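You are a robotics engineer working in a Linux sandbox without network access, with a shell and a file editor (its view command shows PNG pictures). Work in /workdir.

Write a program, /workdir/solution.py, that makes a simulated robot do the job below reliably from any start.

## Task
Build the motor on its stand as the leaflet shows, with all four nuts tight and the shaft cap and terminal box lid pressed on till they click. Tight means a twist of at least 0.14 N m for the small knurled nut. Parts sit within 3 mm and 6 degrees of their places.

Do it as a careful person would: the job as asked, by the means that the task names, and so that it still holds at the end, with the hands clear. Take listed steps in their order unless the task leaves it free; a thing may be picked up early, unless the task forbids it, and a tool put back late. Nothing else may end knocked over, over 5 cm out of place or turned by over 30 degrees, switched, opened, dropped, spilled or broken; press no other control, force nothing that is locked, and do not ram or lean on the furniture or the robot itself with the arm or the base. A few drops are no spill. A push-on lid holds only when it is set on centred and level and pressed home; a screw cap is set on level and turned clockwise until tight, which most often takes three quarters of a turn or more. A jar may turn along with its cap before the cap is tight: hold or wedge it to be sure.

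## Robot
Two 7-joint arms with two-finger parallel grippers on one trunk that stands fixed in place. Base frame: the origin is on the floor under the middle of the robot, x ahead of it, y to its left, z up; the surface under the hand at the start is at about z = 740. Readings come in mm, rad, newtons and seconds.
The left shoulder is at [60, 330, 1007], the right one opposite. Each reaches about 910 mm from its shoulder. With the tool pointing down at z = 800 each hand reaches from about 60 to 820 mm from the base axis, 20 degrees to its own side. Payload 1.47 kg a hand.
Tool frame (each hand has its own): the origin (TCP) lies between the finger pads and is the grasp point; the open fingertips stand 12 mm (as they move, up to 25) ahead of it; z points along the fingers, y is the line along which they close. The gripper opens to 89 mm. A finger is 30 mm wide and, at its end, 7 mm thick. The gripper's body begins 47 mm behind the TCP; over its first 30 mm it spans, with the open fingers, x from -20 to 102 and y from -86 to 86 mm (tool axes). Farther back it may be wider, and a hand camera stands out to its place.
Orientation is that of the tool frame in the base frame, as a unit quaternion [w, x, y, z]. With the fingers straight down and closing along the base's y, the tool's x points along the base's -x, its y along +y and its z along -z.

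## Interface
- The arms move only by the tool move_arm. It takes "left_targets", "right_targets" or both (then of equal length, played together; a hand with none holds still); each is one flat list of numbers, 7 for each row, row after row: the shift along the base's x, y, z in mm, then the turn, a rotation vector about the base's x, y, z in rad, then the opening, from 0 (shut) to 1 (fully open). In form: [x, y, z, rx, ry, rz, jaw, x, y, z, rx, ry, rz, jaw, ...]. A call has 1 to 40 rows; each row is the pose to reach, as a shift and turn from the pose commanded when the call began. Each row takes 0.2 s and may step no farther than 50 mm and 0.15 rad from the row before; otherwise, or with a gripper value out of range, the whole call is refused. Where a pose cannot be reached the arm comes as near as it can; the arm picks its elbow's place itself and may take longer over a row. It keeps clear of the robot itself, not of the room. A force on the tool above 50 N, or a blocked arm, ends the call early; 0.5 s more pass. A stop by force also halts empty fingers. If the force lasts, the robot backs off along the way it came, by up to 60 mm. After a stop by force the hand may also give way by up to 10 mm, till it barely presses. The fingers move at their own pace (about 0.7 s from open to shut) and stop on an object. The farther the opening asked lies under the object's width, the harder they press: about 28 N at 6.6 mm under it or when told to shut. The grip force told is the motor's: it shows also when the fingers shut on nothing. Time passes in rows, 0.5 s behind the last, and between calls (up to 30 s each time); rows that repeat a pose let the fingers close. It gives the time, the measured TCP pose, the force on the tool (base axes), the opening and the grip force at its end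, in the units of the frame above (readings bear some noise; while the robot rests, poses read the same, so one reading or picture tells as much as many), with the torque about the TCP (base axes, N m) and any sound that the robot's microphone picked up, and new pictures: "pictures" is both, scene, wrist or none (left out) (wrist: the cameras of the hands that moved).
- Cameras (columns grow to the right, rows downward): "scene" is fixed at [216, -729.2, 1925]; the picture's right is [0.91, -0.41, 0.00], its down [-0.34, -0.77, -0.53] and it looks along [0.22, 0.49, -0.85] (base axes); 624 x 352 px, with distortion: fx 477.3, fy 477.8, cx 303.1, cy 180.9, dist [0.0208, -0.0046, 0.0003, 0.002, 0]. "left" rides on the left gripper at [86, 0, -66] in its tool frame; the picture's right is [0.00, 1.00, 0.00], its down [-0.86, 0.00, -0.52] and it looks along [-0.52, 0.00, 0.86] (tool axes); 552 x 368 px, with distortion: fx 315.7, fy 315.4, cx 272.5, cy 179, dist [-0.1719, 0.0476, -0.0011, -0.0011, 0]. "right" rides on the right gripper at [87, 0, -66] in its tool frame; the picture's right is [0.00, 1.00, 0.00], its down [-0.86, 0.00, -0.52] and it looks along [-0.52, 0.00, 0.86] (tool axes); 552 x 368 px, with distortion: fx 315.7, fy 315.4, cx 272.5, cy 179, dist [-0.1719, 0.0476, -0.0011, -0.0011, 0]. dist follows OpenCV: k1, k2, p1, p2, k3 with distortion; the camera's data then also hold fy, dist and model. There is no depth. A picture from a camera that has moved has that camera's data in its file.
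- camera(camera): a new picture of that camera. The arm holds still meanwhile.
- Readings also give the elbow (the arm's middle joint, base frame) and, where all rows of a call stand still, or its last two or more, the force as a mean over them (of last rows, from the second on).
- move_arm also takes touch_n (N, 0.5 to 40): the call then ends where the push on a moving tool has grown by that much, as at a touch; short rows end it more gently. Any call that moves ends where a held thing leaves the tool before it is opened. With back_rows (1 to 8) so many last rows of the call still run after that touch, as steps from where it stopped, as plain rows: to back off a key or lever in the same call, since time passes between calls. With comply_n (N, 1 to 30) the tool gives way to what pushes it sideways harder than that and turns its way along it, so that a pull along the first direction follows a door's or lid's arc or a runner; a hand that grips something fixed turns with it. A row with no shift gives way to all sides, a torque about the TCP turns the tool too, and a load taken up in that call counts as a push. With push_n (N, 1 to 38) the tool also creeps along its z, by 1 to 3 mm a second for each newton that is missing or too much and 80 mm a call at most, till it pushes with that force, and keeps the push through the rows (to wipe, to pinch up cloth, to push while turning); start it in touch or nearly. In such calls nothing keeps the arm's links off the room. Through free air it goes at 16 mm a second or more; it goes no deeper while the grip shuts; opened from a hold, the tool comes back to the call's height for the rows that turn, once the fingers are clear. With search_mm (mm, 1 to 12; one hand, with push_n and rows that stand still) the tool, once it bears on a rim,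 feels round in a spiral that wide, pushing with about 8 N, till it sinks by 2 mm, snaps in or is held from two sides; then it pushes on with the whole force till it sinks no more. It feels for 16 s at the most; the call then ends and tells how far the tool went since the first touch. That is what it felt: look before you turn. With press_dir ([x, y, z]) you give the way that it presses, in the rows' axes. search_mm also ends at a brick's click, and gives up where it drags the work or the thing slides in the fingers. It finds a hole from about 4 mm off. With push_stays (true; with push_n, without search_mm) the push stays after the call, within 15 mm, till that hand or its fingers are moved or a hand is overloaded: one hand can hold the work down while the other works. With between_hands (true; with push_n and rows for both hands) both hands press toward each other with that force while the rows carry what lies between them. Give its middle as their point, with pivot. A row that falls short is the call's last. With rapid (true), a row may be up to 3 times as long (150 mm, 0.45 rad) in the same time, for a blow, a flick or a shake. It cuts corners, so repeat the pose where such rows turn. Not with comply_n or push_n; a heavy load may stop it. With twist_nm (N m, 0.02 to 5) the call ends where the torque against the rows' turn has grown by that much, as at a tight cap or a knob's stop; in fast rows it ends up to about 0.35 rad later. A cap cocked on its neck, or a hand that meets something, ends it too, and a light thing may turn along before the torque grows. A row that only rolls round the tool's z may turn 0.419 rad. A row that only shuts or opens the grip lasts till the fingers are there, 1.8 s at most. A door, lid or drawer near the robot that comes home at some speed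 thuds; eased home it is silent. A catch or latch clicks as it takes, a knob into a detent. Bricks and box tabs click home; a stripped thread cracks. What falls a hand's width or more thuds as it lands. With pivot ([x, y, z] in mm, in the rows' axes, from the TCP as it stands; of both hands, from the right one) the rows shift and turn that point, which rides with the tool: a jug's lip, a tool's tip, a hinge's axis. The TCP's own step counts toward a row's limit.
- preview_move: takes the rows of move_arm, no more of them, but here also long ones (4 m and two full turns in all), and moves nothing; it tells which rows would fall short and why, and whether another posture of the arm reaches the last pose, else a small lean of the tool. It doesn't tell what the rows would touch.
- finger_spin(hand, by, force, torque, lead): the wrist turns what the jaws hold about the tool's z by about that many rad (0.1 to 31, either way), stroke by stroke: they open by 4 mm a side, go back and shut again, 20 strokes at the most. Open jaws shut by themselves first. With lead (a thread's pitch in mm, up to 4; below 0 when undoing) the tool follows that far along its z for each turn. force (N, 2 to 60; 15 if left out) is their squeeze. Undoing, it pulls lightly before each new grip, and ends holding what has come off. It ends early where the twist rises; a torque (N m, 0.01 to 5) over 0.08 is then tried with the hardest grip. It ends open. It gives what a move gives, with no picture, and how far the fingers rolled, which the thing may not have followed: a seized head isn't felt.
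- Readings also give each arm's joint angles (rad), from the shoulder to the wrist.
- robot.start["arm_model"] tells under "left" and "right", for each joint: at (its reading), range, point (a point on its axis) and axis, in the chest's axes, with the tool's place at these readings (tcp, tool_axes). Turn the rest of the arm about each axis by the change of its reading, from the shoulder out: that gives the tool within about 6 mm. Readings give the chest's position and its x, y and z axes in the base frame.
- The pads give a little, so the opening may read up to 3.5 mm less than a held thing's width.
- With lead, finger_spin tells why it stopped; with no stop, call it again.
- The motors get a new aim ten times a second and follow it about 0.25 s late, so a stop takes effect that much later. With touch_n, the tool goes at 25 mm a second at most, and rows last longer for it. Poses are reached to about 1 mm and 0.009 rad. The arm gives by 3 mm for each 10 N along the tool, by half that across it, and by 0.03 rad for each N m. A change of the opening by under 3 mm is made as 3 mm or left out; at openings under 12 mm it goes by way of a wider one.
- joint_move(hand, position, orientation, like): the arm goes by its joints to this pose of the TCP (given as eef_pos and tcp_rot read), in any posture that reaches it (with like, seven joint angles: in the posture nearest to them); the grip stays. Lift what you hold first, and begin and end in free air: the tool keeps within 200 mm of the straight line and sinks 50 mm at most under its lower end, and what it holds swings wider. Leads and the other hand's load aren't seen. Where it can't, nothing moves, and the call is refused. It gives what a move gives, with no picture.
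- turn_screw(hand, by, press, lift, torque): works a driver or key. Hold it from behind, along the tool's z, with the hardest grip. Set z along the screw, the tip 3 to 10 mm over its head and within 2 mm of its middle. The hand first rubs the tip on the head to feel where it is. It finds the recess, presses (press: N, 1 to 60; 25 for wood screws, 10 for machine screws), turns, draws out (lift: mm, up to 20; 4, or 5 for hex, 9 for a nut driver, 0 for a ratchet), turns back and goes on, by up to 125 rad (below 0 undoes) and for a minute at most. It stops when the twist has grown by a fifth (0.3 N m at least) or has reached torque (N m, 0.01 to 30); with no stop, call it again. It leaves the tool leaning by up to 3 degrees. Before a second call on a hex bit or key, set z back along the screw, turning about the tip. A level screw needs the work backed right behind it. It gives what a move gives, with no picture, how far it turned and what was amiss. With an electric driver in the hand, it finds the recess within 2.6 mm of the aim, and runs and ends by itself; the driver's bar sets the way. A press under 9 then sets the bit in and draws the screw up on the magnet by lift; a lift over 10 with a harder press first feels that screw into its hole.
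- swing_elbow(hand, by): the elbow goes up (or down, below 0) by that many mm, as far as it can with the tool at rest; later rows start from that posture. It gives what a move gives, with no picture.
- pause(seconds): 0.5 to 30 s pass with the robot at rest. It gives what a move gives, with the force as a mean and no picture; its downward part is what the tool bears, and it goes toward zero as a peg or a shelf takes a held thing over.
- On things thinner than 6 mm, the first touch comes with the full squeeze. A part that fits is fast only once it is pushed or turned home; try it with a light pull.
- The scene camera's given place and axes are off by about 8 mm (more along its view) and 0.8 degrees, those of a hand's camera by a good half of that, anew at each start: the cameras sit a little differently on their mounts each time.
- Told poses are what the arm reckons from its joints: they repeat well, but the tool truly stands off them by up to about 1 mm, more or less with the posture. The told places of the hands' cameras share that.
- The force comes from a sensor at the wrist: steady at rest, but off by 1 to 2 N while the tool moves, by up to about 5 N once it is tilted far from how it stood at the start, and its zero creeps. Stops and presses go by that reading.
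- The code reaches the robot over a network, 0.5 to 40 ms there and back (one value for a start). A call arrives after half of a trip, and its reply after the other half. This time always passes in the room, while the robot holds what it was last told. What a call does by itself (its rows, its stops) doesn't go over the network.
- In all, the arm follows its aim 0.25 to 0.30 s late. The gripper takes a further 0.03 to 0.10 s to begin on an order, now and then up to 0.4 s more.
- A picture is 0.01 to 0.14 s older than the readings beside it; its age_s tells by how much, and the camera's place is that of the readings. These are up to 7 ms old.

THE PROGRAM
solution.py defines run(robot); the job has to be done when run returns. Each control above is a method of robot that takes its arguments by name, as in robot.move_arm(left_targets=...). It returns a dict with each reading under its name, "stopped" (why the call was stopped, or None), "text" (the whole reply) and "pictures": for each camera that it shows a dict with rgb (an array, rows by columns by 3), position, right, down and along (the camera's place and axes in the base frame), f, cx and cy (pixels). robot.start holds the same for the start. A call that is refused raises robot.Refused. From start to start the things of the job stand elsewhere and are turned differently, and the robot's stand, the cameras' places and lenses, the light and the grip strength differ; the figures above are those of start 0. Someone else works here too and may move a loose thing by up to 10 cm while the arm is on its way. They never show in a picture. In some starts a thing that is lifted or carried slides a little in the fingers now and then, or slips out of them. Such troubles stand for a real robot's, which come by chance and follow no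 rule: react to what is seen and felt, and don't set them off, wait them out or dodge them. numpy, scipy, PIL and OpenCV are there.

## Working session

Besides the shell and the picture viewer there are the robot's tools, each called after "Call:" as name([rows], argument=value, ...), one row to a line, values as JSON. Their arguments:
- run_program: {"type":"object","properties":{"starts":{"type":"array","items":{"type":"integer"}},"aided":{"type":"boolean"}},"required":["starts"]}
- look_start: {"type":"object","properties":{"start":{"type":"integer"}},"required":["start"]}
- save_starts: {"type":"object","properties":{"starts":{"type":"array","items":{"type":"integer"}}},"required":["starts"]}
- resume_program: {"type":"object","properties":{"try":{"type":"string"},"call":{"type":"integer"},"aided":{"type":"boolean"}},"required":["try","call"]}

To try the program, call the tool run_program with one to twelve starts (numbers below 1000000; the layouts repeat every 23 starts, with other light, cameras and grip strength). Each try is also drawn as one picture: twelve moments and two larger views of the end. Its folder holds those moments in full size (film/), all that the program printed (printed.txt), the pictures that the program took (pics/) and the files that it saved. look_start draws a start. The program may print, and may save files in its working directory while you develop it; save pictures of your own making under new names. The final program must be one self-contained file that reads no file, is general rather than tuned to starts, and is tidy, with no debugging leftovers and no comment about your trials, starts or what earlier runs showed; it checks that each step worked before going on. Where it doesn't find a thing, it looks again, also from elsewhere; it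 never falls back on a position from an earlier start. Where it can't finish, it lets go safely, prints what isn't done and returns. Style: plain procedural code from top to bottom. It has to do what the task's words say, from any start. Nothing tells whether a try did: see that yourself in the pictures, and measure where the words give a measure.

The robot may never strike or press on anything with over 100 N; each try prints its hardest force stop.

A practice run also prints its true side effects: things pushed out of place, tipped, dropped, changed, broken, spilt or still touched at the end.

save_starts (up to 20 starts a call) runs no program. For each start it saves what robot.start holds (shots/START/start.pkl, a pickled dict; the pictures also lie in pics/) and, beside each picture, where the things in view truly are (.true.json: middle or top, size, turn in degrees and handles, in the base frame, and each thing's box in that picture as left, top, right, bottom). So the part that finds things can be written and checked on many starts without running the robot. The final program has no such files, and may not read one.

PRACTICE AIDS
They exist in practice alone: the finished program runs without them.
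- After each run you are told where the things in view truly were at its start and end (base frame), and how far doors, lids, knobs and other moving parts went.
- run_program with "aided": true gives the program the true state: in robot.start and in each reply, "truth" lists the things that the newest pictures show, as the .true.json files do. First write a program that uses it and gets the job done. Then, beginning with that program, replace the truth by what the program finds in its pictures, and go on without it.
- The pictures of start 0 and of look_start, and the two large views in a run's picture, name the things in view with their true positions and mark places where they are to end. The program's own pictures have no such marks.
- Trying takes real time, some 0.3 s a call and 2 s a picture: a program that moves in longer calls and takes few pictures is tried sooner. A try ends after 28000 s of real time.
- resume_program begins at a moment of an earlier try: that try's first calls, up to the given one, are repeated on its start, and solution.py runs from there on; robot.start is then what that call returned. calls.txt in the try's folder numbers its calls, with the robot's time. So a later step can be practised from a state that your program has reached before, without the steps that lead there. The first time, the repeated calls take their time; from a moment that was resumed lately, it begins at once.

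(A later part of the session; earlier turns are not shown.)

```bash
cd /workdir; cat src/40_vision.py src/50_finding.py
```

```text
# ---------------------------------------------------------------- pictures and model fitting

def make_view(picture, name):
    """A picture with its camera; a hand camera's view also holds the pose of the tool."""
    axes = Rotation.from_matrix(np.transpose([picture[key] for key in ("right", "down", "along")])).as_matrix()
    view = dict(name=name, told=(np.array(picture["position"], float), axes), rgb=picture["rgb"],
                image=cv2.GaussianBlur(picture["rgb"].astype(np.float32), (0, 0), 0.6),
                lens=np.array([picture["f"], picture.get("fy", picture["f"]), picture["cx"], picture["cy"]]),
                dist=np.array(picture.get("dist", np.zeros(5)), float))
    if name in hands:
        hand = hands[name]
        view.update(tool=compose(view["told"], invert((CAMERA_PLACE, CAMERA_AXES))), gap=hand["gap"])
        hand["offset"] = view["tool"][0] - hand["told"]
        hand["p"] = view["tool"][0]
    return view


def snap(name):
    return make_view(state["robot"].camera(camera=name)["pictures"][name], name)


def camera_of(view):
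    if view["name"] not in hands:
        return view["told"]
    return compose(view["told"], hands[view["name"]]["mount"])


def project(view, points):
    """Pixels of points; those out of sight get far-off pixels."""
    place, axes = camera_of(view)
    c = (points - place) @ axes
    depth = np.maximum(c[..., 2], 1e-3)
    x, y = c[..., 0] / depth, c[..., 1] / depth
    r = np.minimum(x * x + y * y, 2.0)
    k1, k2, p1, p2, k3 = view["dist"]
    g = 1 + r * (k1 + r * (k2 + r * k3))
    xy = np.stack([x * g + 2 * p1 * x * y + p2 * (r + 2 * x * x), y * g + p1 * (r + 2 * y * y) + 2 * p2 * x * y], -1)
    return np.clip(xy * view["lens"][:2] + view["lens"][2:], -3000, 3000)


def in_picture(view, pixels, border=3):
    height, width = view["rgb"].shape[:2]
    return ((pixels >= border) & (pixels < (width - border - 1, height - border - 1))).all(-1)


def sample(image, pixels):
    grid = pixels.reshape(len(pixels), -1, 2).astype(np.float32)
    found = cv2.remap(image, grid, None, cv2.INTER_LINEAR, borderMode=cv2.BORDER_REPLICATE)
    return found.reshape(pixels.shape[:-1] + image.shape[2:])


def finger_model(gap, margin=0.0):
    tip, inner = tip_reach(gap), gap / 2 - margin
    solids = []
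    for width, low, high in ((7, -70, tip), (15, -70, tip - 17), (32, -70, tip - 38)):
        for a, b in ((inner, inner + width + 2 * margin), (-inner - width - 2 * margin, -inner)):
            solids.append(box(-16 - margin, 16 + margin, a, b, low, high + margin, ""))
    return solids


def edges_in(view, model, pose, others=()):
    """The model's edge points that the view shows, with their pixels and picture normals."""
    eye = camera_of(view)[0]
    points, tangents = outline(model, (eye - pose[0]) @ pose[1])
    points, tangents = points_at(pose, points), tangents @ pose[1].T
    pixels = project(view, points)
    shown = in_picture(view, pixels) & ~hidden(model, pose, points, eye)
    for other, other_pose in others:
        shown &= ~hidden(other, other_pose, points, eye)
    if "tool" in view:
        shown &= ~hidden(finger_model(view["gap"], 1.2), view["tool"], points, eye)
    along = unit(project(view, points[shown] + 0.1 * tangents[shown]) - pixels[shown])
    return points[shown], pixels[shown], along[:, ::-1] * (1, -1)


def slopes_of(view, blur):
    return np.gradient(cv2.GaussianBlur(view["image"], (0, 0), blur), axis=(1, 0))


def edge_scores(view, slopes, model, pose, tries, others=(), most=300):
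    """How well a model meets the view's edges at each of a stack of poses near pose."""
    points, _, normals = edges_in(view, model, pose, others)
    if len(points) < 12:
        return np.zeros(len(tries[0]))
    every, scores = len(points) // most + 1, []
    points, normals = points_at(invert(pose), points[::every]), normals[::every]
    for some in zip(*(np.array_split(stack, len(stack) // 500 + 1) for stack in tries)):
        pixels = project(view, points_at(some, points))
        change = np.linalg.norm(sum(sample(slopes[k], pixels) * normals[:, k, None] for k in (0, 1)), axis=2)
        scores.append((change / (change + 4)).mean(1))
    return np.concatenate(scores)


def search(view, model, pose, moves, frame=np.eye(3), pivot=0.0, others=(), blur=1.0):
    """Tries shifts and turns of a model; gives the pose that meets most edges."""
    places, axes = varied(pose, moves, pivot, frame)
    scores = edge_scores(view, slopes_of(view, blur), model, pose, (places, axes), others)
    return (places[scores.argmax()], axes[scores.argmax()]) if scores.any() else pose


def edge_profiles(view, pixels, normals, reach):
    """Colour change along each normal, in half pixels from -reach to reach."""
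    steps = np.arange(-reach - 0.5, reach + 0.51, 0.5)
    line = pixels[:, None] + normals[:, None] * steps[:, None]
    side = 0.8 * (normals[:, ::-1] * (1, -1))[:, None]
    colours = (sample(view["image"], line + side) + sample(view["image"], line - side)) / 2
    return steps[1:-1], np.linalg.norm(colours[:, 2:] - colours[:, :-2], axis=2)


def match_edges(view, points, pixels, normals, reach):
    """For each edge point: how far off the picture's edge lies, its weight, and pixels per mm."""
    steps, change = edge_profiles(view, pixels, normals, reach + 0.5)
    peak = (change[:, 1:-1] >= change[:, :-2]) & (change[:, 1:-1] > change[:, 2:])
    merit = np.sqrt(change[:, 1:-1]) * peak * np.exp(-(steps[1:-1] / reach) ** 2)
    best, row = merit.argmax(1) + 1, np.arange(len(points))
    a, b, c = change[row, best - 1], change[row, best], change[row, best + 1]
    off = steps[best] + np.clip(0.25 * (a - c) / np.minimum(a - 2 * b + c, -1e-6), -0.25, 0.25)
    weight = np.clip((b - 2.5) / 10, 0, 1) * (merit.max(1) > 0)
    slope = np.stack([((project(view, points + 0.1 * e) - pixels) * normals).sum(1) * 10 for e in np.eye(3)], 1)
    return off, weight, slope


def robust_step(jacobian, off, weight, reach, drift):
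    """Least squares with outliers weighted down; each unknown has a prior of 1 about -drift."""
    step = np.zeros(jacobian.shape[1])
    for _ in range(8):
        w = weight / (1 + ((off - jacobian @ step) / (reach / 4)) ** 2)
        step = np.linalg.solve(jacobian.T @ (jacobian * w[:, None]) + 2 * np.eye(len(step)),
                               jacobian.T @ (w * off) - 2 * drift)
    return step


def fit(views, model, pose, spread, others=(), frame=np.eye(3), pivot=0.0, reaches=(4, 3, 2, 2, 1.5)):
    """Moves a model onto the edges in the views. spread: how far it may be off, in mm along and
    degrees about the axes of frame. Gives the pose and the share of its edges that were found."""
    spread = np.r_[spread[:3], np.radians(spread[3:])]
    drift, share = np.zeros(6), 0.0
    for reach in reaches:
        centre = pose[0] + pivot * pose[1][:, 2]
        rows = []
        for view in views:
            points, pixels, normals = edges_in(view, model, pose, others)
            if len(points):
                off, weight, slope = match_edges(view, points, pixels, normals, reach)
                rows.append(np.c_[slope @ frame, np.cross(points - centre, slope) @ frame, off, weight])
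        if sum(map(len, rows)) < 12:
            return pose, 0.0
        rows = np.vstack(rows)
        step = robust_step(rows[:, :6] * spread, rows[:, 6], rows[:, 7], reach, drift)
        drift += step
        share = np.mean(rows[:, 7] * (abs(rows[:, 6] - rows[:, :6] @ (step * spread)) < 0.8))
        R = turn(frame @ (step * spread)[3:])
        pose = centre + R @ (pose[0] - centre) + frame @ (step * spread)[:3], R @ pose[1]
    return pose, share


def calibrate(name, views, stand, stand_spread):
    """Fits how a hand's camera sits on its mount, and the stand's pose with it."""
    hand = hands[name]
    spread = np.r_[5, 5, 5, np.radians([0.6, 0.6, 0.6]), stand_spread, stand_spread, 0.05, np.radians(stand_spread / 2)]
    drift = np.r_[hand["mount"][0], turn_vector(hand["mount"][1]), 0, 0, 0, 0] / spread
    for reach in (20, 12, 6, 4, 3, 3, 2, 2, 1.5):
        rows = []
        for view in views:
            eye, axes = camera_of(view)
            points, pixels, normals = edges_in(view, MODEL["stand"], stand)
            if len(points) < 12:
                continue
            off, weight, slope = match_edges(view, points, pixels, normals, min(reach, 4))
            if reach > 4:
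                steps, few = np.linspace(-reach, reach, 13), np.linspace(-reach, reach, 3)
                moves = grid(steps, steps, 0.6 * few, [0], [0], few / 7)
                seen = compose(search(view, MODEL["stand"], stand, moves, axes, 55, blur=reach / 8), invert(stand))
                off = ((project(view, points_at(seen, points)) - pixels) * normals).sum(1)
                weight = np.ones(len(off))
            rows.append(np.c_[-slope @ view["told"][1], -np.cross(points - eye, slope) @ axes, slope,
                              np.cross(points - stand[0], slope)[:, 2], off, weight])
        rows = np.vstack(rows)
        step = robust_step(rows[:, :10] * spread, rows[:, 10], rows[:, 11], reach, drift)
        drift += step
        step *= spread
        hand["mount"] = hand["mount"][0] + step[:3], hand["mount"][1] @ turn(step[3:6])
        stand = stand[0] + step[6:9], turn([0, 0, step[9]]) @ stand[1]
    return stand, np.mean(rows[:, 11] * (abs(rows[:, 10]) < 0.8))


# ---------------------------------------------------------------- finding things by their colours

# Ranges of log red/green, log blue/green and log green, each less that of the table.
COLOURS = {
    "table": ((-0.14, 0.12), (-0.11, 0.11), (-9, 9)),
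    "blue": ((-0.5, 0.12), (0.17, 0.7), (-9, 9)),
    "red": ((0.58, 9), (-0.25, 0.14), (-9, 9)),
    "brass": ((0.2, 0.58), (-9, -0.27), (-9, 9)),
    "wood": ((0.36, 0.6), (-0.42, -0.15), (-9, 9)),
    "dark": ((0.14, 0.38), (-0.06, 0.18), (-9, 0.2)),
    "white": ((0.17, 0.36), (-0.08, 0.1), (0.15, 9)),
    "grey": ((0.16, 0.36), (-0.06, 0.16), (-9, 9)),
    "steel": ((0.0, 0.38), (-0.04, 0.34), (-9, 0.2)),
    "shade": ((-9, 9), (-9, 9), (-9, -0.25)),
}
METALS = ("brass", "grey", "steel")

# How a part shows from above: rings (colour, height over its foot, radii), and the radius where the table shows.
LOOKS = {
    "stator": ([("red", 42, 26, 33), ("no red", 42, 0, 18)], 54),
    "shield": ([("blue", 25, 10, 38)], 54),
    "rotor": ([("grey", 67, 9, 19), ("wood", 41, 30, 38)], 58),
    "fan": ([("white", 6, 0, 36)], 41),
    "washer": ([("steel", 2, 10.5, 13.5), ("wood", -8, 17, 23)], 40),
    "lid": ([("dark", 15.5, 0, 20)], 33),
    "bearing": ([("red", 9, 8.5, 12), ("no red", 9, 0, 4.5)], 16),
    "capacitor": ([("white", 55, 0, 13), ("blue", 41, 14, 17)], 17),
    "nut": ([("brass", 21, 4.5, 9)], 12),
    "cap": ([("red", 15, 0, 7)], 11),
    "seal": ([("dark", 8, 6, 9.5)], 12),
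    "spacer": ([("brass", 8, 6, 8), ("shade", 8, 0, 3)], 10),
}


def colour_map(view, colour):
    """How well each pixel has this colour, from 0 to 1."""
    if colour.startswith("no "):
        return 1 - colour_map(view, colour[3:])
    if colour not in view:
        red, green, blue = cv2.split(np.log(cv2.GaussianBlur(view["image"], (0, 0), 0.6) + 12))
        tones = np.dstack([red - green, blue - green, green])
        hand = hands[view["name"]]
        if "table tone" not in hand:
            hand["table tone"] = np.median(tones[(red - green < -0.15) & (blue - green < 0.15)], axis=0)
        low, high = np.transpose(COLOURS[colour]) + hand["table tone"]
        inside = np.minimum(tones - low, high - tones) / (0.06, 0.06, 0.2)
        glare = (view["image"][..., :2].min(2) > 235) & (colour in METALS)
        view[colour] = np.clip(0.5 + inside.min(2), 0.8 * glare, 1).astype(np.float32)
    return view[colour]


def open_pixels(view):
    """1 for the pixels in which no finger shows, nor anything that the view is to ignore."""
    mask = np.ones(view["rgb"].shape[:2], np.float32)
    fingers = [grid(size[0:2], size[2:4], (-35, size[5])) for _, _, size in finger_model(view["gap"], 3.0)]
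    for corners in [points_at(view["tool"], finger) for finger in fingers] + view.get("ignore", []):
        cv2.fillConvexPoly(mask, cv2.convexHull(project(view, corners).astype(np.int32)), 0)
    return mask


def seen_at(view, image, points):
    """An image's values at points in the room, and whether the view shows each point."""
    pixels = project(view, points)
    return sample(image, pixels), in_picture(view, pixels) * sample(open_pixels(view), pixels)


def plan_points(centre, half_sizes, step):
    """A level grid of points about centre, as rows by columns by 3."""
    x, y = (np.arange(-half, half + 0.1, step) for half in half_sizes)
    return (grid(x, y, [0]) + (centre[0], centre[1], TABLE)).reshape(len(x), len(y), 3)


def plan_of(views, colour, points):
    """How well the points have this colour, as a mean over the views; steep and near ones count more."""
    total, weights = 0.0, 1e-9
    for view in views:
        value, shown = seen_at(view, colour_map(view, colour), points)
        ray = camera_of(view)[0] - points
        weight = shown * 1e4 * ray[..., 2] ** 4 / np.sum(ray * ray, axis=-1) ** 3
        total, weights = total + weight * value, weights + weight
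    return total / weights


def seen_free(views, points, margin=1):
    """How surely points lie in free air: some view shows the bare table behind them."""
    free = 0.0
    for view in views:
        table = cv2.erode(colour_map(view, "table"), np.ones((2 * margin + 1,) * 2, np.uint8))
        value, shown = seen_at(view, table, points)
        free = np.maximum(free, value * shown)
    return free


def mean_under(plan, mask):
    return cv2.filter2D(plan.astype(np.float32), -1, mask.astype(np.float32) / mask.sum())


def radii(size, step):
    """A square of cells, each with its distance from the middle."""
    return apart(plan_points((0, 0), [step * np.ceil(size / step)] * 2, step), 0)


def peaks_of(score, points, least, cells):
    """(score, point) for each best place within so many cells, the best first."""
    peaks = (score > least) & (score == ndimage.maximum_filter(score, int(cells)))
    return sorted(zip(score[peaks], points[peaks]), key=lambda peak: -peak[0])


def find_stand(views):
    """The stand's rough pose and how well it shows: a blue plate with a dark box and cup on it."""
    points = plan_points((570, 0), (380, 380), 4.0)
    blue = plan_of(views, "blue", points + (0, 0, 55))
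    around = plan_points((0, 0), (132, 132), 4.0)
    best = 0.0, None
    for yaw in range(0, 360, 4):
        x, y, _ = np.moveaxis(around @ rz(yaw), -1, 0)
        plate, rim = (abs(x - 5) < 99) & (abs(y) < 46), (abs(x - 5) < 115) & (abs(y) < 62)
        dark = (abs(x - BOX_X) < 23) & (abs(y) < 23) | (np.hypot(x - CUP_X, y) < 18)
        score = mean_under(blue, plate & ~dark) - mean_under(blue, rim & ~plate) / 2 - mean_under(blue, dark) / 3
        if score.max() > best[0]:
            best = score.max(), upright(*points.reshape(-1, 3)[score.argmax()], yaw)
    return best


def spots_of(views, kind, points, free):
    """The places among a level grid of points at which the views show such a part: (score, foot), best first.
    free tells at which of the points the bare table shows."""
    rings, clear = LOOKS[kind]
    step = points[0, 1, 1] - points[0, 0, 1]
    radius = radii(clear + 6, step)
    feet = points + (0, 0, SUPPORT.get(kind, (None, 0))[1])
    _, height, inner, outer = rings[0]
    score = mean_under(1 - seen_free(views, feet + (0, 0, height / 2)), (radius >= inner) & (radius <= outer))
    score *= mean_under(free, (radius > clear + 1) & (radius < clear + 6))
    for colour, height, inner, outer in rings:
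        score *= mean_under(plan_of(views, colour, feet + (0, 0, height)), (radius >= inner) & (radius <= outer))
    return peaks_of(score, feet, 0.05, 2 * clear / step)


def tilt_of(pose):
    """0 for a part on its foot, 90 on its side, 180 on its head."""
    return 90 * round(lean_of(pose[1]) / 90)


def leans(kind, pose):
    """Whether a part lies in none of its usual ways."""
    return all(abs(lean_of(pose[1]) - tilt) > 8 for tilt in PARTS[kind].tilts)


def girth(kind):
    return max(size[3] for _, _, size in MODEL[kind])


def middle_of(kind, pose):
    return pose[0] + pose[1][:, 2] * PARTS[kind].height / 2


def spot_under(kind, pose):
    """The point of the surface under a part's middle."""
    return np.r_[middle_of(kind, pose)[:2], rim_of(MODEL[kind], pose)[:, 2].min()]


def top_of(kind, pose):
    return rim_of(MODEL[kind], pose)[:, 2].max()


def resting(kind, spot, tilt, yaw, spin=0):
    """The pose of a part that rests on spot, with its top tilted toward yaw."""
    axes = rz(yaw) @ turn([0, np.radians(tilt), 0]) @ rz(spin)
    return spot - spot_under(kind, (np.zeros(3), axes)), axes


def laid_on(kind, spot, axes):
    """The resting pose on spot that is nearest to these axes."""
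    tilt = tilt_of((spot, axes))
    return resting(kind, spot, tilt, heading(axes[:, 2 if tilt == 90 else 0]))


def on_support(kind, pose):
    return kind in SUPPORT and abs(pose[0][2] - TABLE - SUPPORT[kind][1]) < 0.5 and lean_of(pose[1]) < 1


def loose_model(kind, pose):
    """A loose part's model, with its support if it is on one."""
    if on_support(kind, pose):
        return MODEL[kind] + MODEL[SUPPORT[kind][0]]
    return with_all_edges(MODEL[kind]) if tilt_of(pose) else MODEL[kind]


def colour_share(view, kind, pose):
    """How well the view has the colour of a part's top at this pose (or at each of a stack), from 0 to 1."""
    colour, height, inner, outer = LOOKS[kind][0][0]
    angles, fallen = np.linspace(0, 2 * np.pi, 48), pose[1][..., 2, 2].mean() < 0.7
    if fallen:
        colour, height = LOOKS[kind][0][1][:2] if kind == "capacitor" else (colour, height - min(3, height / 2))
    ring = np.c_[np.cos(angles), np.sin(angles), 0 * angles] * (0.3 * inner + 0.7 * outer) + (0, 0, height)
    ring = points_at(pose, ring)
    value, shown = seen_at(view, colour_map(view, colour), ring)
    if fallen:
        shown = shown * (ring[..., 2] > ring[..., 2].mean(-1, keepdims=True) - 0.5)
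    return (value * shown).sum(-1) / np.maximum(shown.sum(-1), 10)


def slide_to_fit(view, model, pose, within, turns, pivot):
    """Fits a model that may be shifted on its level by up to within mm, and if it turns, by 15 degrees."""
    scale = view["lens"][0] / np.linalg.norm(camera_of(view)[0] - pose[0])
    for size, angle in ((within, 15), (within / 5, 3)):
        steps, yaws = np.linspace(-size, size, 15), np.linspace(-angle, angle, 7) if turns else [0]
        moves = grid(steps, steps, [0], [0], [0], yaws)
        pose = search(view, model, pose, moves, pivot=pivot, blur=max(0.7, scale * size / 14))
    return fit([view], model, pose, (2, 2, 0, 0, 0, 2 * turns), pivot=pivot, reaches=(3, 2, 1.5))


def locate(view, kind, pose, within, any_yaw=False):
    """Fits a loose part up to within mm from pose. Gives its pose and how well it fits, from 0 to 1."""
    on_rest = kind == "washer" and on_support(kind, pose)
    period = 90 if kind in SQUARE else 180 if on_rest else 0
    turns, pivot = bool(period) or tilt_of(pose) == 90, PARTS[kind].height / 2
    results = []
    for yaw in range(0, period if period and any_yaw else 1, 30):
        found, share = slide_to_fit(view, loose_model(kind, pose), (pose[0], rz(yaw) @ pose[1]), within, turns, pivot)
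        if on_rest:
            found = slide_to_fit(view, MODEL[kind], found, 7, False, pivot)[0]
        results.append((found, share * (0.3 + 0.7 * colour_share(view, kind, found))))
    return max(results, key=lambda result: result[1])


def identify(view, kind, spot, within, expected=None):
    """Fits a part near spot in each way that it can rest; the expected pose has a head start."""
    poses = [resting(kind, spot, tilt, yaw) for tilt in PARTS[kind].tilts
             for yaw in range(0, 360 if tilt == 90 else 1, 30)]
    best = max((locate(view, kind, pose, within, True) for pose in poses), key=lambda result: result[1])
    if expected:
        usual = locate(view, kind, expected, within)
        if usual[1] > best[1] - 0.06:
            return usual
    return best


def leaning_poses(views, kind, spot):
    """The likeliest poses of a part near spot that may lean any way, narrowed down from coarse to fine."""
    model, pivot, tilts = with_all_edges(MODEL[kind]), PARTS[kind].height / 2, PARTS[kind].tilts
    size, dice = max(girth(kind), pivot), np.random.default_rng(0)
    poses = [resting(kind, spot + (0, 0, size / 2), tilt, yaw, spin) for tilt in range(0, max(90, *tilts) + 1, 30)
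             for yaw in np.linspace(0, 360, round(12 * np.sin(np.radians(tilt))) or 1, endpoint=False)
             for spin in range(0, 90 if kind in SQUARE else 1, 30)]
    for reach, angle, blur, keep in ((10 + size / 2, 15, 3, 40), (4 + size / 6, 15, 2, 20), (3, 8, 1.4, 16),
                                     (1.5, 4, 1, 8)):
        moves, finds = np.vstack([np.zeros(6), dice.uniform(-1, 1, (1400, 6)) * np.repeat([reach, angle], 3)]), []
        blurred = [(view, slopes_of(view, blur)) for view in views]
        for pose in poses:
            tries = varied(pose, moves, pivot)
            scores = sum(edge_scores(view, slopes, model, pose, tries, (), 70) * (0.2 + colour_share(view, kind, tries))
                         for view, slopes in blurred) * ((tries[1][:, 2, 2] > -0.1) | (90 in tilts))
            finds.append((scores.max(), [stack[scores.argmax()] for stack in tries]))
        poses = [pose for _, pose in sorted(finds, key=lambda find: -find[0])[:keep]]
    return poses


def fit_fallen(views, kind, spot, others):
    """Fits a part near spot in several views, however it rests or leans. Gives its pose and how well it fits."""

    def refined(pose, spread):
        model = loose_model(kind, pose)
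        pose, share = fit(views, model, pose, spread, others, pivot=PARTS[kind].height / 2)
        shown, whole = (sum(len(edges_in(view, model, pose, cover)[0]) for view in views) for cover in (others, ()))
        share *= min(1, 2 * shown / (whole + 1))
        return pose, share * (0.3 + 0.7 * np.mean([colour_share(view, kind, pose) for view in views]))

    fits = [refined(identify(view, kind, spot, 14 + 40 * (kind == "rotor"))[0], (1, 1, 0, 0, 0, 1)) for view in views]
    best = max(fits, key=lambda result: result[1])
    if best[1] < 0.65:
        fits = [refined(pose, (3, 3, 3, 6, 6, 6)) for pose in leaning_poses(views, kind, spot)]
        pose, quality = max(fits, key=lambda result: result[1])
        if quality > 1.25 * best[1]:
            return pose if leans(kind, pose) else laid_on(kind, spot_under(kind, pose), pose[1]), quality
    return best


def best_views(views, kind, foot):
    """The views that show most of a part at this place, and from nearest, first."""
    points = grid(*[(-PARTS[kind].radius - 8, 0, PARTS[kind].radius + 8)] * 2, [PARTS[kind].height / 2]) + foot

    def merit(view):
        ray = camera_of(view)[0] - foot
        return seen_at(view, view["image"], points)[1].mean() ** 3 * ray[2] / (ray @ ray)

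    return sorted(views, key=merit, reverse=True)
```

Call:
run_program(starts=[3001,3002,3003,3004,3005,3006,3007,3008,3009,3010,3011,3012], aided=false)

```text
start 3001: the program ran to its end; ended at 851 s after 396 calls; force stops 0; side effects: none; picture: runs/044_start3001/film.png
truly, at the start (base frame, mm): motor flange stand middle [466.0, 128.0, 798.0], turned -100.0 degrees; preload washer middle [397.0, 312.0, 759.0], turned -72.0 degrees; ball bearing middle [379.0, 401.0, 744.0], turned -5.0 degrees; fan motor stator middle [501.0, 507.0, 762.0], turned 168.0 degrees; cage rotor middle [527.0, 338.0, 822.0], turned -107.0 degrees; brass spacer middle [408.0, 485.0, 744.0], turned 25.0 degrees; ball bearing middle [630.0, 289.0, 744.0], turned 132.0 degrees; rear end shield middle [637.0, 158.0, 757.0], turned 125.0 degrees; shaft seal middle [640.0, -13.0, 744.0], turned 14.0 degrees; cooling fan middle [702.0, -226.0, 752.0], turned 71.0 degrees; run capacitor middle [657.0, 461.0, 771.0], turned -65.0 degrees; small knurled nut middle [399.0, -124.0, 750.0], turned 160.0 degrees; small knurled nut middle [330.0, 50.0, 750.0], turned -93.0 degrees; small knurled nut middle [395.0, -221.0, 750.0], turned -165.0 degrees; small knurled nut middle [355.0, 90.0, 750.0], turned -171.0 degrees; shaft cap middle [497.0, -112.0, 747.0], turned -152.0 degrees
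truly, at the end (base frame, mm): motor flange stand middle [466.0, 128.0, 798.0], turned -100.0 degrees; fan motor stator middle [467.0, 130.0, 814.0], turned 80.0 degrees; rear end shield middle [467.0, 130.0, 841.0], turned 80.0 degrees; cooling fan middle [467.0, 130.0, 882.0], turned 106.0 degrees; run capacitor middle [479.0, 198.0, 819.0], turned -46.0 degrees; small knurled nut middle [429.0, 104.0, 858.0], turned -47.0 degrees; small knurled nut middle [441.0, 167.0, 858.0], turned -4.0 degrees; small knurled nut middle [504.0, 156.0, 858.0], turned 20.0 degrees; small knurled nut middle [492.0, 93.0, 858.0], turned 144.0 degrees; shaft cap middle [467.0, 129.0, 902.0], turned -133.0 degrees; terminal box lid middle [453.0, 53.0, 818.0], turned 170.0 degrees; rotor holder middle [527.0, 338.0, 765.0], turned -107.0 degrees; washer rest middle [397.0, 312.0, 749.0], turned -72.0 degrees; red pole coil middle [525.0, -574.0, 752.0], turned 0.0 degrees; red pole coil middle [613.0, -574.0, 752.0], turned -10.0 degrees; green pole coil middle [525.0, -662.0, 752.0], turned 170.0 degrees

start 3002: the program ran to its end; ended at 797 s after 356 calls; force stops 0; side effects: fm nut1 is still touched; picture: runs/044_start3002/film.png
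truly, at the start (base frame, mm): motor flange stand middle [700.0, 110.0, 798.0], turned 0.0 degrees; preload washer middle [481.0, 202.0, 759.0], turned -66.0 degrees; ball bearing middle [719.0, 328.0, 744.0], turned -2.0 degrees; fan motor stator middle [633.0, 251.0, 762.0], turned 104.0 degrees; cage rotor middle [791.0, 413.0, 822.0], turned -69.0 degrees; brass spacer middle [489.0, 134.0, 744.0], turned 113.0 degrees; ball bearing middle [528.0, 427.0, 744.0], turned 66.0 degrees; rear end shield middle [576.0, -209.0, 757.0], turned -86.0 degrees; shaft seal middle [644.0, -100.0, 744.0], turned 44.0 degrees; cooling fan middle [768.0, -74.0, 752.0], turned -177.0 degrees; run capacitor middle [741.0, 243.0, 771.0], turned 100.0 degrees; small knurled nut middle [561.0, -40.0, 750.0], turned 108.0 degrees; small knurled nut middle [571.0, 15.0, 750.0], turned 16.0 degrees; small knurled nut middle [496.0, 7.0, 750.0], turned 87.0 degrees; small knurled nut middle [724.0, 5.0, 750.0], turned 6.0 degrees; shaft cap middle [641.0, -48.0, 747.0], turned -34.0 degrees
truly, at the end (base frame, mm): motor flange stand middle [679.0, 126.0, 798.0], turned 4.0 degrees; cage rotor middle [677.0, 125.0, 830.0], turned -94.0 degrees; rear end shield middle [677.0, 126.0, 841.0], turned -86.0 degrees; shaft seal middle [644.0, -100.0, 744.0], turned 44.0 degrees; cooling fan middle [768.0, -74.0, 752.0], turned -177.0 degrees; run capacitor middle [741.0, 243.0, 771.0], turned 100.0 degrees; small knurled nut middle [484.0, -22.0, 796.0], turned 61.0 degrees; small knurled nut middle [711.0, 96.0, 858.0], turned -92.0 degrees; small knurled nut middle [707.0, 160.0, 858.0], turned -69.0 degrees; shaft cap middle [641.0, -48.0, 747.0], turned -34.0 degrees; terminal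 box lid middle [505.0, -109.0, 748.0], turned 7.0 degrees; washer rest middle [481.0, 202.0, 749.0], turned -66.0 degrees; short stepped mandrel middle [610.0, 670.0, 793.0], turned -90.0 degrees
Not done: nut, seal, fan, cap, lid, capacitor (the right hand didn't get to where it was sent).

start 3003: the program ran to its end; ended at 847 s after 382 calls; force stops 0; side effects: none; picture: runs/044_start3003/film.png
truly, at the start (base frame, mm): motor flange stand middle [555.0, -3.0, 798.0], turned -97.0 degrees; preload washer middle [471.0, 194.0, 759.0], turned -69.0 degrees; ball bearing middle [548.0, 145.0, 744.0], turned -58.0 degrees; fan motor stator middle [446.0, 432.0, 762.0], turned 22.0 degrees; cage rotor middle [632.0, 210.0, 822.0], turned -81.0 degrees; brass spacer middle [418.0, -93.0, 744.0], turned -4.0 degrees; ball bearing middle [333.0, 183.0, 744.0], turned -148.0 degrees; rear end shield middle [479.0, -179.0, 757.0], turned 5.0 degrees; shaft seal middle [342.0, -245.0, 744.0], turned 158.0 degrees; cooling fan middle [613.0, -329.0, 752.0], turned -46.0 degrees; run capacitor middle [381.0, 71.0, 771.0], turned 137.0 degrees; small knurled nut middle [704.0, -121.0, 750.0], turned -38.0 degrees; small knurled nut middle [521.0, -456.0, 750.0], turned 2.0 degrees; small knurled nut middle [459.0, -380.0, 750.0], turned 107.0 degrees; small knurled nut middle [500.0, -255.0, 750.0], turned 101.0 degrees; shaft cap middle [698.0, -244.0, 747.0], turned -62.0 degrees
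truly, at the end (base frame, mm): motor flange stand middle [555.0, -3.0, 798.0], turned -97.0 degrees; fan motor stator middle [555.0, -1.0, 814.0], turned -97.0 degrees; rear end shield middle [555.0, -1.0, 841.0], turned -7.0 degrees; shaft seal middle [555.0, -1.0, 863.0], turned 180.0 degrees; cooling fan middle [555.0, -1.0, 882.0], turned -13.0 degrees; run capacitor middle [563.0, 68.0, 819.0], turned -95.0 degrees; small knurled nut middle [583.0, -36.0, 858.0], turned -35.0 degrees; small knurled nut middle [591.0, 27.0, 858.0], turned -170.0 degrees; small knurled nut middle [519.0, -29.0, 858.0], turned -83.0 degrees; small knurled nut middle [527.0, 35.0, 858.0], turned -82.0 degrees; shaft cap middle [555.0, -1.0, 902.0], turned -40.0 degrees; terminal box lid middle [546.0, -78.0, 819.0], turned -97.0 degrees; short stepped mandrel middle [510.0, 570.0, 793.0], turned -90.0 degrees; washer rest middle [471.0, 194.0, 749.0], turned -69.0 degrees; rotor holder middle [632.0, 210.0, 765.0], turned -81.0 degrees

start 3004: the program ran to its end; ended at 884 s after 409 calls; force stops 0; side effects: none; picture: runs/044_start3004/film.png
truly, at the start (base frame, mm): motor flange stand middle [516.0, -54.0, 798.0], turned -101.0 degrees; preload washer middle [345.0, 71.0, 759.0], turned -79.0 degrees; ball bearing middle [349.0, 185.0, 744.0], turned 88.0 degrees; fan motor stator middle [357.0, 355.0, 762.0], turned 177.0 degrees; cage rotor middle [520.0, 215.0, 822.0], turned -118.0 degrees; brass spacer middle [434.0, 343.0, 744.0], turned -109.0 degrees; ball bearing middle [384.0, -64.0, 744.0], turned 35.0 degrees; rear end shield middle [471.0, -257.0, 757.0], turned -154.0 degrees; shaft seal middle [524.0, -367.0, 744.0],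 turned 47.0 degrees; cooling fan middle [382.0, -412.0, 752.0], turned 45.0 degrees; run capacitor middle [650.0, -140.0, 771.0], turned 153.0 degrees; small knurled nut middle [314.0, -40.0, 750.0], turned -26.0 degrees; small knurled nut middle [604.0, -211.0, 750.0], turned 79.0 degrees; small knurled nut middle [298.0, -202.0, 750.0], turned -13.0 degrees; small knurled nut middle [545.0, -456.0, 750.0], turned -25.0 degrees; shaft cap middle [281.0, -123.0, 747.0], turned 109.0 degrees
truly, at the end (base frame, mm): motor flange stand middle [516.0, -54.0, 798.0], turned -101.0 degrees; fan motor stator middle [517.0, -52.0, 814.0], turned 79.0 degrees; rear end shield middle [516.0, -52.0, 841.0], turned -102.0 degrees; cooling fan middle [516.0, -52.0, 882.0], turned 115.0 degrees; run capacitor middle [530.0, 16.0, 819.0], turned 157.0 degrees; small knurled nut middle [541.0, -89.0, 858.0], turned 151.0 degrees; small knurled nut middle [479.0, -77.0, 858.0], turned 78.0 degrees; terminal box lid middle [501.0, -128.0, 818.0], turned -101.0 degrees; short stepped mandrel middle [460.0, 520.0, 793.0], turned -90.0 degrees

start 3005: the program ran to its end; ended at 866 s after 421 calls; force stops 0; side effects: none; picture: runs/044_start3005/film.png
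truly, at the start (base frame, mm): motor flange stand middle [587.0, 52.0, 798.0], turned -100.0 degrees; preload washer middle [447.0, 189.0, 759.0], turned -116.0 degrees; ball bearing middle [724.0, 209.0, 744.0], turned 157.0 degrees; fan motor stator middle [563.0, 266.0, 762.0], turned 11.0 degrees; cage rotor middle [731.0, 329.0, 822.0], turned -106.0 degrees; brass spacer middle [464.0, 293.0, 744.0], turned -129.0 degrees; ball bearing middle [447.0, 56.0, 744.0], turned -4.0 degrees; rear end shield middle [655.0, -157.0, 757.0], turned -95.0 degrees; shaft seal middle [469.0, -68.0, 744.0], turned 164.0 degrees; cooling fan middle [627.0, -277.0, 752.0], turned -17.0 degrees; run capacitor middle [575.0, 392.0, 771.0], turned 156.0 degrees; small knurled nut middle [508.0, -161.0, 750.0], turned -14.0 degrees; small knurled nut middle [773.0, -87.0, 750.0], turned 52.0 degrees; small knurled nut middle [535.0, -323.0, 750.0], turned 169.0 degrees; small knurled nut middle [463.0, -174.0, 750.0], turned 98.0 degrees; shaft cap middle [755.0, -180.0, 747.0], turned -17.0 degrees
truly, at the end (base frame, mm): motor flange stand middle [587.0, 52.0, 798.0], turned -100.0 degrees; fan motor stator middle [588.0, 54.0, 814.0], turned -10.0 degrees; rear end shield middle [588.0, 54.0, 841.0], turned -100.0 degrees; cooling fan middle [587.0, 54.0, 882.0], turned 15.0 degrees; run capacitor middle [601.0, 121.0, 819.0], turned -80.0 degrees; small knurled nut middle [562.0, 91.0, 858.0], turned 153.0 degrees; small knurled nut middle [613.0, 17.0, 858.0], turned 47.0 degrees; small knurled nut middle [625.0, 80.0, 858.0], turned -1.0 degrees; small knurled nut middle [550.0, 28.0, 858.0], turned -135.0 degrees; shaft cap middle [587.0, 54.0, 902.0], turned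 2.0 degrees; terminal box lid middle [574.0, -23.0, 818.0], turned -10.0 degrees; short stepped mandrel middle [560.0, 620.0, 793.0], turned -90.0 degrees; washer rest middle [447.0, 189.0, 749.0], turned -116.0 degrees; red pole coil middle [575.0, -674.0, 752.0], turned 0.0 degrees

start 3006: the program ran to its end; ended at 861 s after 393 calls; force stops 0; side effects: none; picture: runs/044_start3006/film.png
truly, at the start (base frame, mm): motor flange stand middle [607.0, 41.0, 798.0], turned 29.0 degrees; preload washer middle [516.0, 239.0, 759.0], turned -82.0 degrees; ball bearing middle [427.0, 43.0, 744.0], turned -178.0 degrees; fan motor stator middle [619.0, 223.0, 762.0], turned 102.0 degrees; cage rotor middle [786.0, 322.0, 822.0], turned -73.0 degrees; brass spacer middle [414.0, 166.0, 744.0], turned -16.0 degrees; ball bearing middle [598.0, 313.0, 744.0], turned -177.0 degrees; rear end shield middle [819.0, -257.0, 757.0], turned -90.0 degrees; shaft seal middle [399.0, -176.0, 744.0], turned 34.0 degrees; cooling fan middle [641.0, -145.0, 752.0], turned 40.0 degrees; run capacitor middle [412.0, 119.0, 771.0], turned 153.0 degrees; small knurled nut middle [478.0, -192.0, 750.0], turned -130.0 degrees; small knurled nut middle [550.0, -297.0, 750.0], turned 152.0 degrees; small knurled nut middle [492.0, -344.0, 750.0], turned 152.0 degrees; small knurled nut middle [500.0, -102.0, 750.0], turned -2.0 degrees; shaft cap middle [640.0, -299.0, 747.0], turned 9.0 degrees
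truly, at the end (base frame, mm): motor flange stand middle [607.0, 41.0, 798.0], turned 29.0 degrees; fan motor stator middle [605.0, 40.0, 814.0], turned 119.0 degrees; rear end shield middle [605.0, 41.0, 841.0], turned -60.0 degrees; cooling fan middle [605.0, 41.0, 882.0], turned 54.0 degrees; run capacitor middle [545.0, 7.0, 819.0], turned 3.0 degrees; small knurled nut middle [593.0, -3.0, 858.0], turned -3.0 degrees; small knurled nut middle [649.0, 28.0, 858.0], turned -103.0 degrees; small knurled nut middle [561.0, 53.0, 858.0], turned -19.0 degrees; small knurled nut middle [617.0, 84.0, 858.0], turned 159.0 degrees; shaft cap middle [605.0, 41.0, 902.0], turned 38.0 degrees; terminal box lid middle [673.0, 79.0, 818.0], turned 119.0 degrees; washer rest middle [516.0, 239.0, 749.0], turned -82.0 degrees; red pole coil middle [575.0, -674.0, 752.0], turned 0.0 degrees

start 3007: the program ran to its end; ended at 963 s after 446 calls; force stops 0; side effects: none; picture: runs/044_start3007/film.png
truly, at the start (base frame, mm): motor flange stand middle [631.0, -28.0, 798.0], turned -91.0 degrees; preload washer middle [447.0, 146.0, 759.0], turned -65.0 degrees; ball bearing middle [513.0, -105.0, 744.0], turned -1.0 degrees; fan motor stator middle [613.0, 156.0, 762.0], turned -40.0 degrees; cage rotor middle [649.0, 288.0, 822.0], turned -117.0 degrees; brass spacer middle [464.0, 233.0, 744.0], turned -163.0 degrees; ball bearing middle [812.0, 185.0, 744.0], turned 39.0 degrees; rear end shield middle [838.0, -331.0, 757.0], turned 93.0 degrees; shaft seal middle [727.0, -259.0, 744.0], turned -15.0 degrees; cooling fan middle [553.0, -301.0, 752.0], turned 20.0 degrees; run capacitor middle [612.0, -193.0, 771.0], turned 120.0 degrees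; small knurled nut middle [423.0, -365.0, 750.0], turned 93.0 degrees; small knurled nut middle [516.0, 55.0, 750.0], turned -30.0 degrees; small knurled nut middle [429.0, -51.0, 750.0], turned -59.0 degrees; small knurled nut middle [731.0, -331.0, 750.0], turned 46.0 degrees; shaft cap middle [540.0, -207.0, 747.0], turned -92.0 degrees
truly, at the end (base frame, mm): motor flange stand middle [631.0, -28.0, 798.0], turned -91.0 degrees; terminal box lid middle [630.0, -104.0, 818.0], turned 89.0 degrees; short stepped mandrel middle [610.0, 570.0, 793.0], turned -90.0 degrees; washer rest middle [447.0, 146.0, 749.0], turned -65.0 degrees

start 3008: the program ran to its end; ended at 910 s after 439 calls; force stops 0; side effects: none; picture: runs/044_start3008/film.png
truly, at the start (base frame, mm): motor flange stand middle [590.0, 59.0, 798.0], turned 166.0 degrees; preload washer middle [375.0, 279.0, 759.0], turned -92.0 degrees; ball bearing middle [666.0, 191.0, 744.0], turned 19.0 degrees; fan motor stator middle [401.0, 48.0, 762.0], turned 166.0 degrees; cage rotor middle [528.0, 426.0, 822.0], turned -67.0 degrees; brass spacer middle [508.0, 340.0, 744.0], turned -59.0 degrees; ball bearing middle [592.0, 255.0, 744.0], turned -170.0 degrees; rear end shield middle [507.0, -103.0, 757.0], turned 128.0 degrees; shaft seal middle [407.0, -87.0, 744.0], turned 55.0 degrees; cooling fan middle [542.0, -234.0, 752.0], turned -71.0 degrees; run capacitor middle [500.0, 269.0, 771.0], turned 48.0 degrees; small knurled nut middle [379.0, -163.0, 750.0], turned 161.0 degrees; small knurled nut middle [613.0, -139.0, 750.0], turned -107.0 degrees; small knurled nut middle [502.0, -321.0, 750.0], turned 137.0 degrees; small knurled nut middle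 [445.0, -247.0, 750.0], turned -86.0 degrees; shaft cap middle [461.0, -319.0, 747.0], turned 98.0 degrees
truly, at the end (base frame, mm): motor flange stand middle [590.0, 59.0, 798.0], turned 166.0 degrees; fan motor stator middle [592.0, 59.0, 814.0], turned 166.0 degrees; rear end shield middle [592.0, 59.0, 841.0], turned 166.0 degrees; cooling fan middle [592.0, 59.0, 882.0], turned -39.0 degrees; run capacitor middle [659.0, 41.0, 819.0], turned 57.0 degrees; small knurled nut middle [631.0, 82.0, 858.0], turned -105.0 degrees; small knurled nut middle [553.0, 35.0, 858.0], turned -95.0 degrees; small knurled nut middle [615.0, 20.0, 858.0], turned -84.0 degrees; small knurled nut middle [569.0, 97.0, 858.0], turned 90.0 degrees; shaft cap middle [592.0, 58.0, 902.0], turned 130.0 degrees; terminal box lid middle [516.0, 78.0, 818.0], turned -105.0 degrees; rotor holder middle [528.0, 426.0, 765.0], turned -68.0 degrees; washer rest middle [375.0, 279.0, 749.0], turned -92.0 degrees; short stepped mandrel middle [510.0, 670.0, 793.0], turned -90.0 degrees; red pole coil middle [525.0, -624.0, 752.0], turned 0.0 degrees; red pole coil middle [613.0, -624.0, 752.0], turned -10.0 degrees

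start 3009: the program ran to its end; ended at 1076 s after 499 calls; force stops 0; side effects: none; picture: runs/044_start3009/film.png
truly, at the start (base frame, mm): motor flange stand middle [633.0, -11.0, 798.0], turned -89.0 degrees; preload washer middle [508.0, 143.0, 759.0], turned -108.0 degrees; ball bearing middle [544.0, 357.0, 744.0], turned 16.0 degrees; fan motor stator middle [549.0, 263.0, 762.0], turned 127.0 degrees; cage rotor middle [674.0, 255.0, 822.0], turned -101.0 degrees; brass spacer middle [604.0, 363.0, 744.0], turned 94.0 degrees; ball bearing middle [427.0, 97.0, 744.0], turned 12.0 degrees; rear end shield middle [570.0, -197.0, 757.0], turned 105.0 degrees; shaft seal middle [524.0, -305.0, 744.0], turned -113.0 degrees; cooling fan middle [649.0, -336.0, 752.0], turned 31.0 degrees; run capacitor middle [766.0, -28.0, 771.0], turned 155.0 degrees; small knurled nut middle [528.0, -105.0, 750.0], turned -127.0 degrees; small knurled nut middle [482.0, -128.0, 750.0], turned -139.0 degrees; small knurled nut middle [524.0, 54.0, 750.0], turned -51.0 degrees; small knurled nut middle [487.0, 5.0, 750.0], turned 163.0 degrees; shaft cap middle [475.0, -300.0, 747.0], turned -122.0 degrees
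truly, at the end (base frame, mm): motor flange stand middle [633.0, -11.0, 798.0], turned -89.0 degrees; fan motor stator middle [634.0, -9.0, 814.0], turned -180.0 degrees; cage rotor middle [633.0, -9.0, 830.0], turned -132.0 degrees; rear end shield middle [633.0, -9.0, 841.0], turned 91.0 degrees; run capacitor middle [633.0, 60.0, 819.0], turned -129.0 degrees; small knurled nut middle [665.0, -41.0, 858.0], turned -142.0 degrees; small knurled nut middle [665.0, 23.0, 858.0], turned 23.0 degrees; small knurled nut middle [601.0, 23.0, 858.0], turned -155.0 degrees; small knurled nut middle [601.0, -41.0, 858.0], turned -106.0 degrees; short stepped mandrel middle [610.0, 570.0, 793.0], turned -90.0 degrees; washer rest middle [508.0, 143.0, 749.0], turned -108.0 degrees; rotor holder middle [674.0, 255.0, 765.0], turned -101.0 degrees

start 3010: the program ran to its end; ended at 822 s after 369 calls; force stops 0; side effects: none; picture: runs/044_start3010/film.png
truly, at the start (base frame, mm): motor flange stand middle [479.0, -8.0, 798.0], turned 37.0 degrees; preload washer middle [386.0, 184.0, 759.0], turned -85.0 degrees; ball bearing middle [443.0, 352.0, 744.0], turned 147.0 degrees; fan motor stator middle [506.0, 183.0, 762.0], turned 44.0 degrees; cage rotor middle [528.0, 315.0, 822.0], turned -84.0 degrees; brass spacer middle [720.0, 108.0, 744.0], turned -38.0 degrees; ball bearing middle [352.0, 344.0, 744.0], turned 39.0 degrees; rear end shield middle [436.0, -200.0, 757.0], turned 145.0 degrees; shaft seal middle [451.0, -432.0, 744.0], turned 6.0 degrees; cooling fan middle [480.0, -351.0, 752.0], turned 69.0 degrees; run capacitor middle [672.0, 203.0, 771.0], turned -177.0 degrees; small knurled nut middle [325.0, -243.0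, 750.0], turned -20.0 degrees; small knurled nut middle [336.0, -180.0, 750.0], turned 123.0 degrees; small knurled nut middle [628.0, -298.0, 750.0], turned 44.0 degrees; small knurled nut middle [702.0, -252.0, 750.0], turned -28.0 degrees; shaft cap middle [600.0, -407.0, 747.0], turned -85.0 degrees
truly, at the end (base frame, mm): motor flange stand middle [479.0, -8.0, 798.0], turned 37.0 degrees; fan motor stator middle [478.0, -9.0, 814.0], turned -53.0 degrees; rear end shield middle [479.0, -9.0, 841.0], turned 127.0 degrees; cooling fan middle [478.0, -9.0, 882.0], turned 111.0 degrees; run capacitor middle [423.0, -51.0, 819.0], turned -169.0 degrees; small knurled nut middle [472.0, -54.0, 858.0], turned 137.0 degrees; small knurled nut middle [433.0, -3.0, 858.0], turned -155.0 degrees; small knurled nut middle [523.0, -15.0, 858.0], turned 137.0 degrees; shaft cap middle [478.0, -9.0, 902.0], turned -32.0 degrees; short stepped mandrel middle [510.0, 570.0, 793.0], turned -90.0 degrees; rotor holder middle [528.0, 315.0, 765.0], turned -84.0 degrees; washer rest middle [386.0, 184.0, 749.0], turned -85.0 degrees

start 3011: the program ran to its end; ended at 841 s after 395 calls; force stops 0; side effects: none; picture: runs/044_start3011/film.png
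truly, at the start (base frame, mm): motor flange stand middle [504.0, 80.0, 798.0], turned -180.0 degrees; preload washer middle [361.0, 277.0, 759.0], turned -91.0 degrees; ball bearing middle [339.0, 468.0, 744.0], turned 155.0 degrees; fan motor stator middle [587.0, 239.0, 762.0], turned -82.0 degrees; cage rotor middle [501.0, 424.0, 822.0], turned -118.0 degrees; brass spacer middle [474.0, 306.0, 744.0], turned -33.0 degrees; ball bearing middle [439.0, 193.0, 744.0], turned -64.0 degrees; rear end shield middle [400.0, -93.0, 757.0], turned -89.0 degrees; shaft seal middle [508.0, -245.0, 744.0], turned -162.0 degrees; cooling fan middle [692.0, -224.0, 752.0], turned -74.0 degrees; run capacitor middle [678.0, -2.0, 771.0], turned -142.0 degrees; small knurled nut middle [571.0, -58.0, 750.0], turned 71.0 degrees; small knurled nut middle [330.0, 56.0, 750.0], turned 119.0 degrees; small knurled nut middle [565.0, -330.0, 750.0], turned 5.0 degrees; small knurled nut middle [646.0, -128.0, 750.0], turned -156.0 degrees; shaft cap middle [422.0, -206.0, 747.0], turned 35.0 degrees
truly, at the end (base frame, mm): motor flange stand middle [505.0, 80.0, 798.0], turned -180.0 degrees; fan motor stator middle [507.0, 80.0, 814.0], turned -180.0 degrees; rear end shield middle [507.0, 81.0, 841.0], turned -89.0 degrees; cooling fan middle [507.0, 81.0, 882.0], turned -40.0 degrees; run capacitor middle [576.0, 81.0, 819.0], turned 8.0 degrees; small knurled nut middle [538.0, 113.0, 858.0], turned -26.0 degrees; small knurled nut middle [539.0, 49.0, 858.0], turned 177.0 degrees; small knurled nut middle [474.0, 112.0, 858.0], turned -81.0 degrees; shaft cap middle [507.0, 81.0, 902.0], turned 65.0 degrees; terminal box lid middle [429.0, 80.0, 818.0], turned -180.0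 degrees; rotor holder middle [501.0, 424.0, 765.0], turned -118.0 degrees; washer rest middle [361.0, 277.0, 749.0], turned -91.0 degrees; red pole coil middle [525.0, -624.0, 752.0], turned 0.0 degrees; red pole coil middle [613.0, -624.0, 752.0], turned -10.0 degrees; green pole coil middle [525.0, -712.0, 752.0], turned 170.0 degrees

start 3012: the program ran to its end; ended at 1139 s after 530 calls; force stops 0; side effects: none; picture: runs/044_start3012/film.png
truly, at the start (base frame, mm): motor flange stand middle [569.0, -71.0, 798.0], turned -91.0 degrees; preload washer middle [474.0, 167.0, 759.0], turned -94.0 degrees; ball bearing middle [394.0, 178.0, 744.0], turned 103.0 degrees; fan motor stator middle [371.0, -33.0, 762.0], turned 78.0 degrees; cage rotor middle [658.0, 163.0, 822.0], turned -69.0 degrees; brass spacer middle [375.0, 133.0, 744.0], turned -63.0 degrees; ball bearing middle [491.0, 264.0, 744.0], turned 172.0 degrees; rear end shield middle [420.0, -174.0, 757.0], turned 134.0 degrees; shaft seal middle [561.0, -347.0, 744.0], turned -174.0 degrees; cooling fan middle [720.0, -217.0, 752.0], turned 16.0 degrees; run capacitor middle [695.0, -22.0, 771.0], turned 144.0 degrees; small knurled nut middle [681.0, -477.0, 750.0], turned -67.0 degrees; small knurled nut middle [358.0, 54.0, 750.0], turned -125.0 degrees; small knurled nut middle [389.0, -302.0, 750.0], turned 17.0 degrees; small knurled nut middle [438.0, -428.0, 750.0], turned 36.0 degrees; shaft cap middle [500.0, -474.0, 747.0], turned 31.0 degrees
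truly, at the end (base frame, mm): motor flange stand middle [569.0, -71.0, 798.0], turned -91.0 degrees; fan motor stator middle [569.0, -68.0, 814.0], turned 89.0 degrees; rear end shield middle [570.0, -68.0, 841.0], turned 179.0 degrees; shaft seal middle [570.0, -69.0, 863.0], turned -145.0 degrees; small knurled nut middle [601.0, -101.0, 858.0], turned 1.0 degrees; small knurled nut middle [538.0, -36.0, 858.0], turned 174.0 degrees; terminal box lid middle [568.0, -147.0, 818.0], turned -91.0 degrees; short stepped mandrel middle [560.0, 520.0, 793.0], turned -90.0 degrees
```

```bash
cd /workdir; wc -l runs/044_start3002/calls.txt; sed -n '288,335p' runs/044_start3002/calls.txt | cut -c1-260; ls runs/044_start3002/pics | tail -8
```

```text
356 runs/044_start3002/calls.txt
288 622.1 s move_arm
289 626.2 s move_arm
290 630.0 s move_arm
291 634.1 s move_arm
292 637.7 s move_arm
293 643.5 s move_arm
294 647.0 s move_arm
295 651.6 s move_arm
296 655.1 s move_arm
297 659.7 s move_arm
298 663.6 s move_arm
299 666.0 s move_arm
300 680.4 s finger_spin
301 681.5 s move_arm
302 682.6 s move_arm
303 682.6 s camera
304 686.3 s move_arm
305 686.3 s camera
306 692.0 s move_arm
307 692.0 s camera
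308 699.3 s move_arm
309 699.3 s camera
310 705.0 s move_arm
311 710.8 s move_arm
312 710.8 s camera
313 715.7 s move_arm
314 715.7 s camera
315 720.5 s move_arm
316 720.5 s camera
317 735.1 s move_arm
318 735.1 s camera
319 736.7 s move_arm
320 737.8 s move_arm
321 739.7 s move_arm
322 741.0 s move_arm
323 742.2 s move_arm
324 746.3 s move_arm
325 747.9 s move_arm
326 749.5 s move_arm
327 751.0 s move_arm
328 752.6 s move_arm
329 754.2 s move_arm
330 755.8 s move_arm
331 757.4 s move_arm
332 758.9 s move_arm
333 760.5 s move_arm
334 762.1 s move_arm
335 763.6 s move_arm
357_right.json
357_right.png
359_right.json
359_right.png
362_right.json
362_right.png
364_right.json
364_right.png
```

```bash
cd /workdir; python3 - <<'E'
import cv2,glob,numpy as np
ims=[]
for s in (3001,3003,3004,3005,3006,3007,3008,3009,3010,3011,3012,3002):
    f=sorted(glob.glob(f'runs/044_start{s}/pics/*.png'))[-1]
    im=cv2.resize(cv2.imread(f)[::-1,::-1],(495,330)).copy();cv2.putText(im,str(s)+' '+f.split('/')[-1],(5,20),0,.6,(0,255,255),2);ims.append(im)
cv2.imwrite('tmp/o.jpg',np.vstack([np.hstack(ims[i:i+3]) for i in range(0,12,3)]))
E
for s in 3001 3002 3003 3004 3005 3006 3007 3008 3009 3010 3011 3012; do echo $s spins $(grep -c finger_spin runs/044_start$s/calls.txt); done
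```

```text
3001 spins 4
3002 spins 3
3003 spins 4
3004 spins 4
3005 spins 4
3006 spins 4
3007 spins 4
3008 spins 4
3009 spins 4
3010 spins 4
3011 spins 4
3012 spins 4
```

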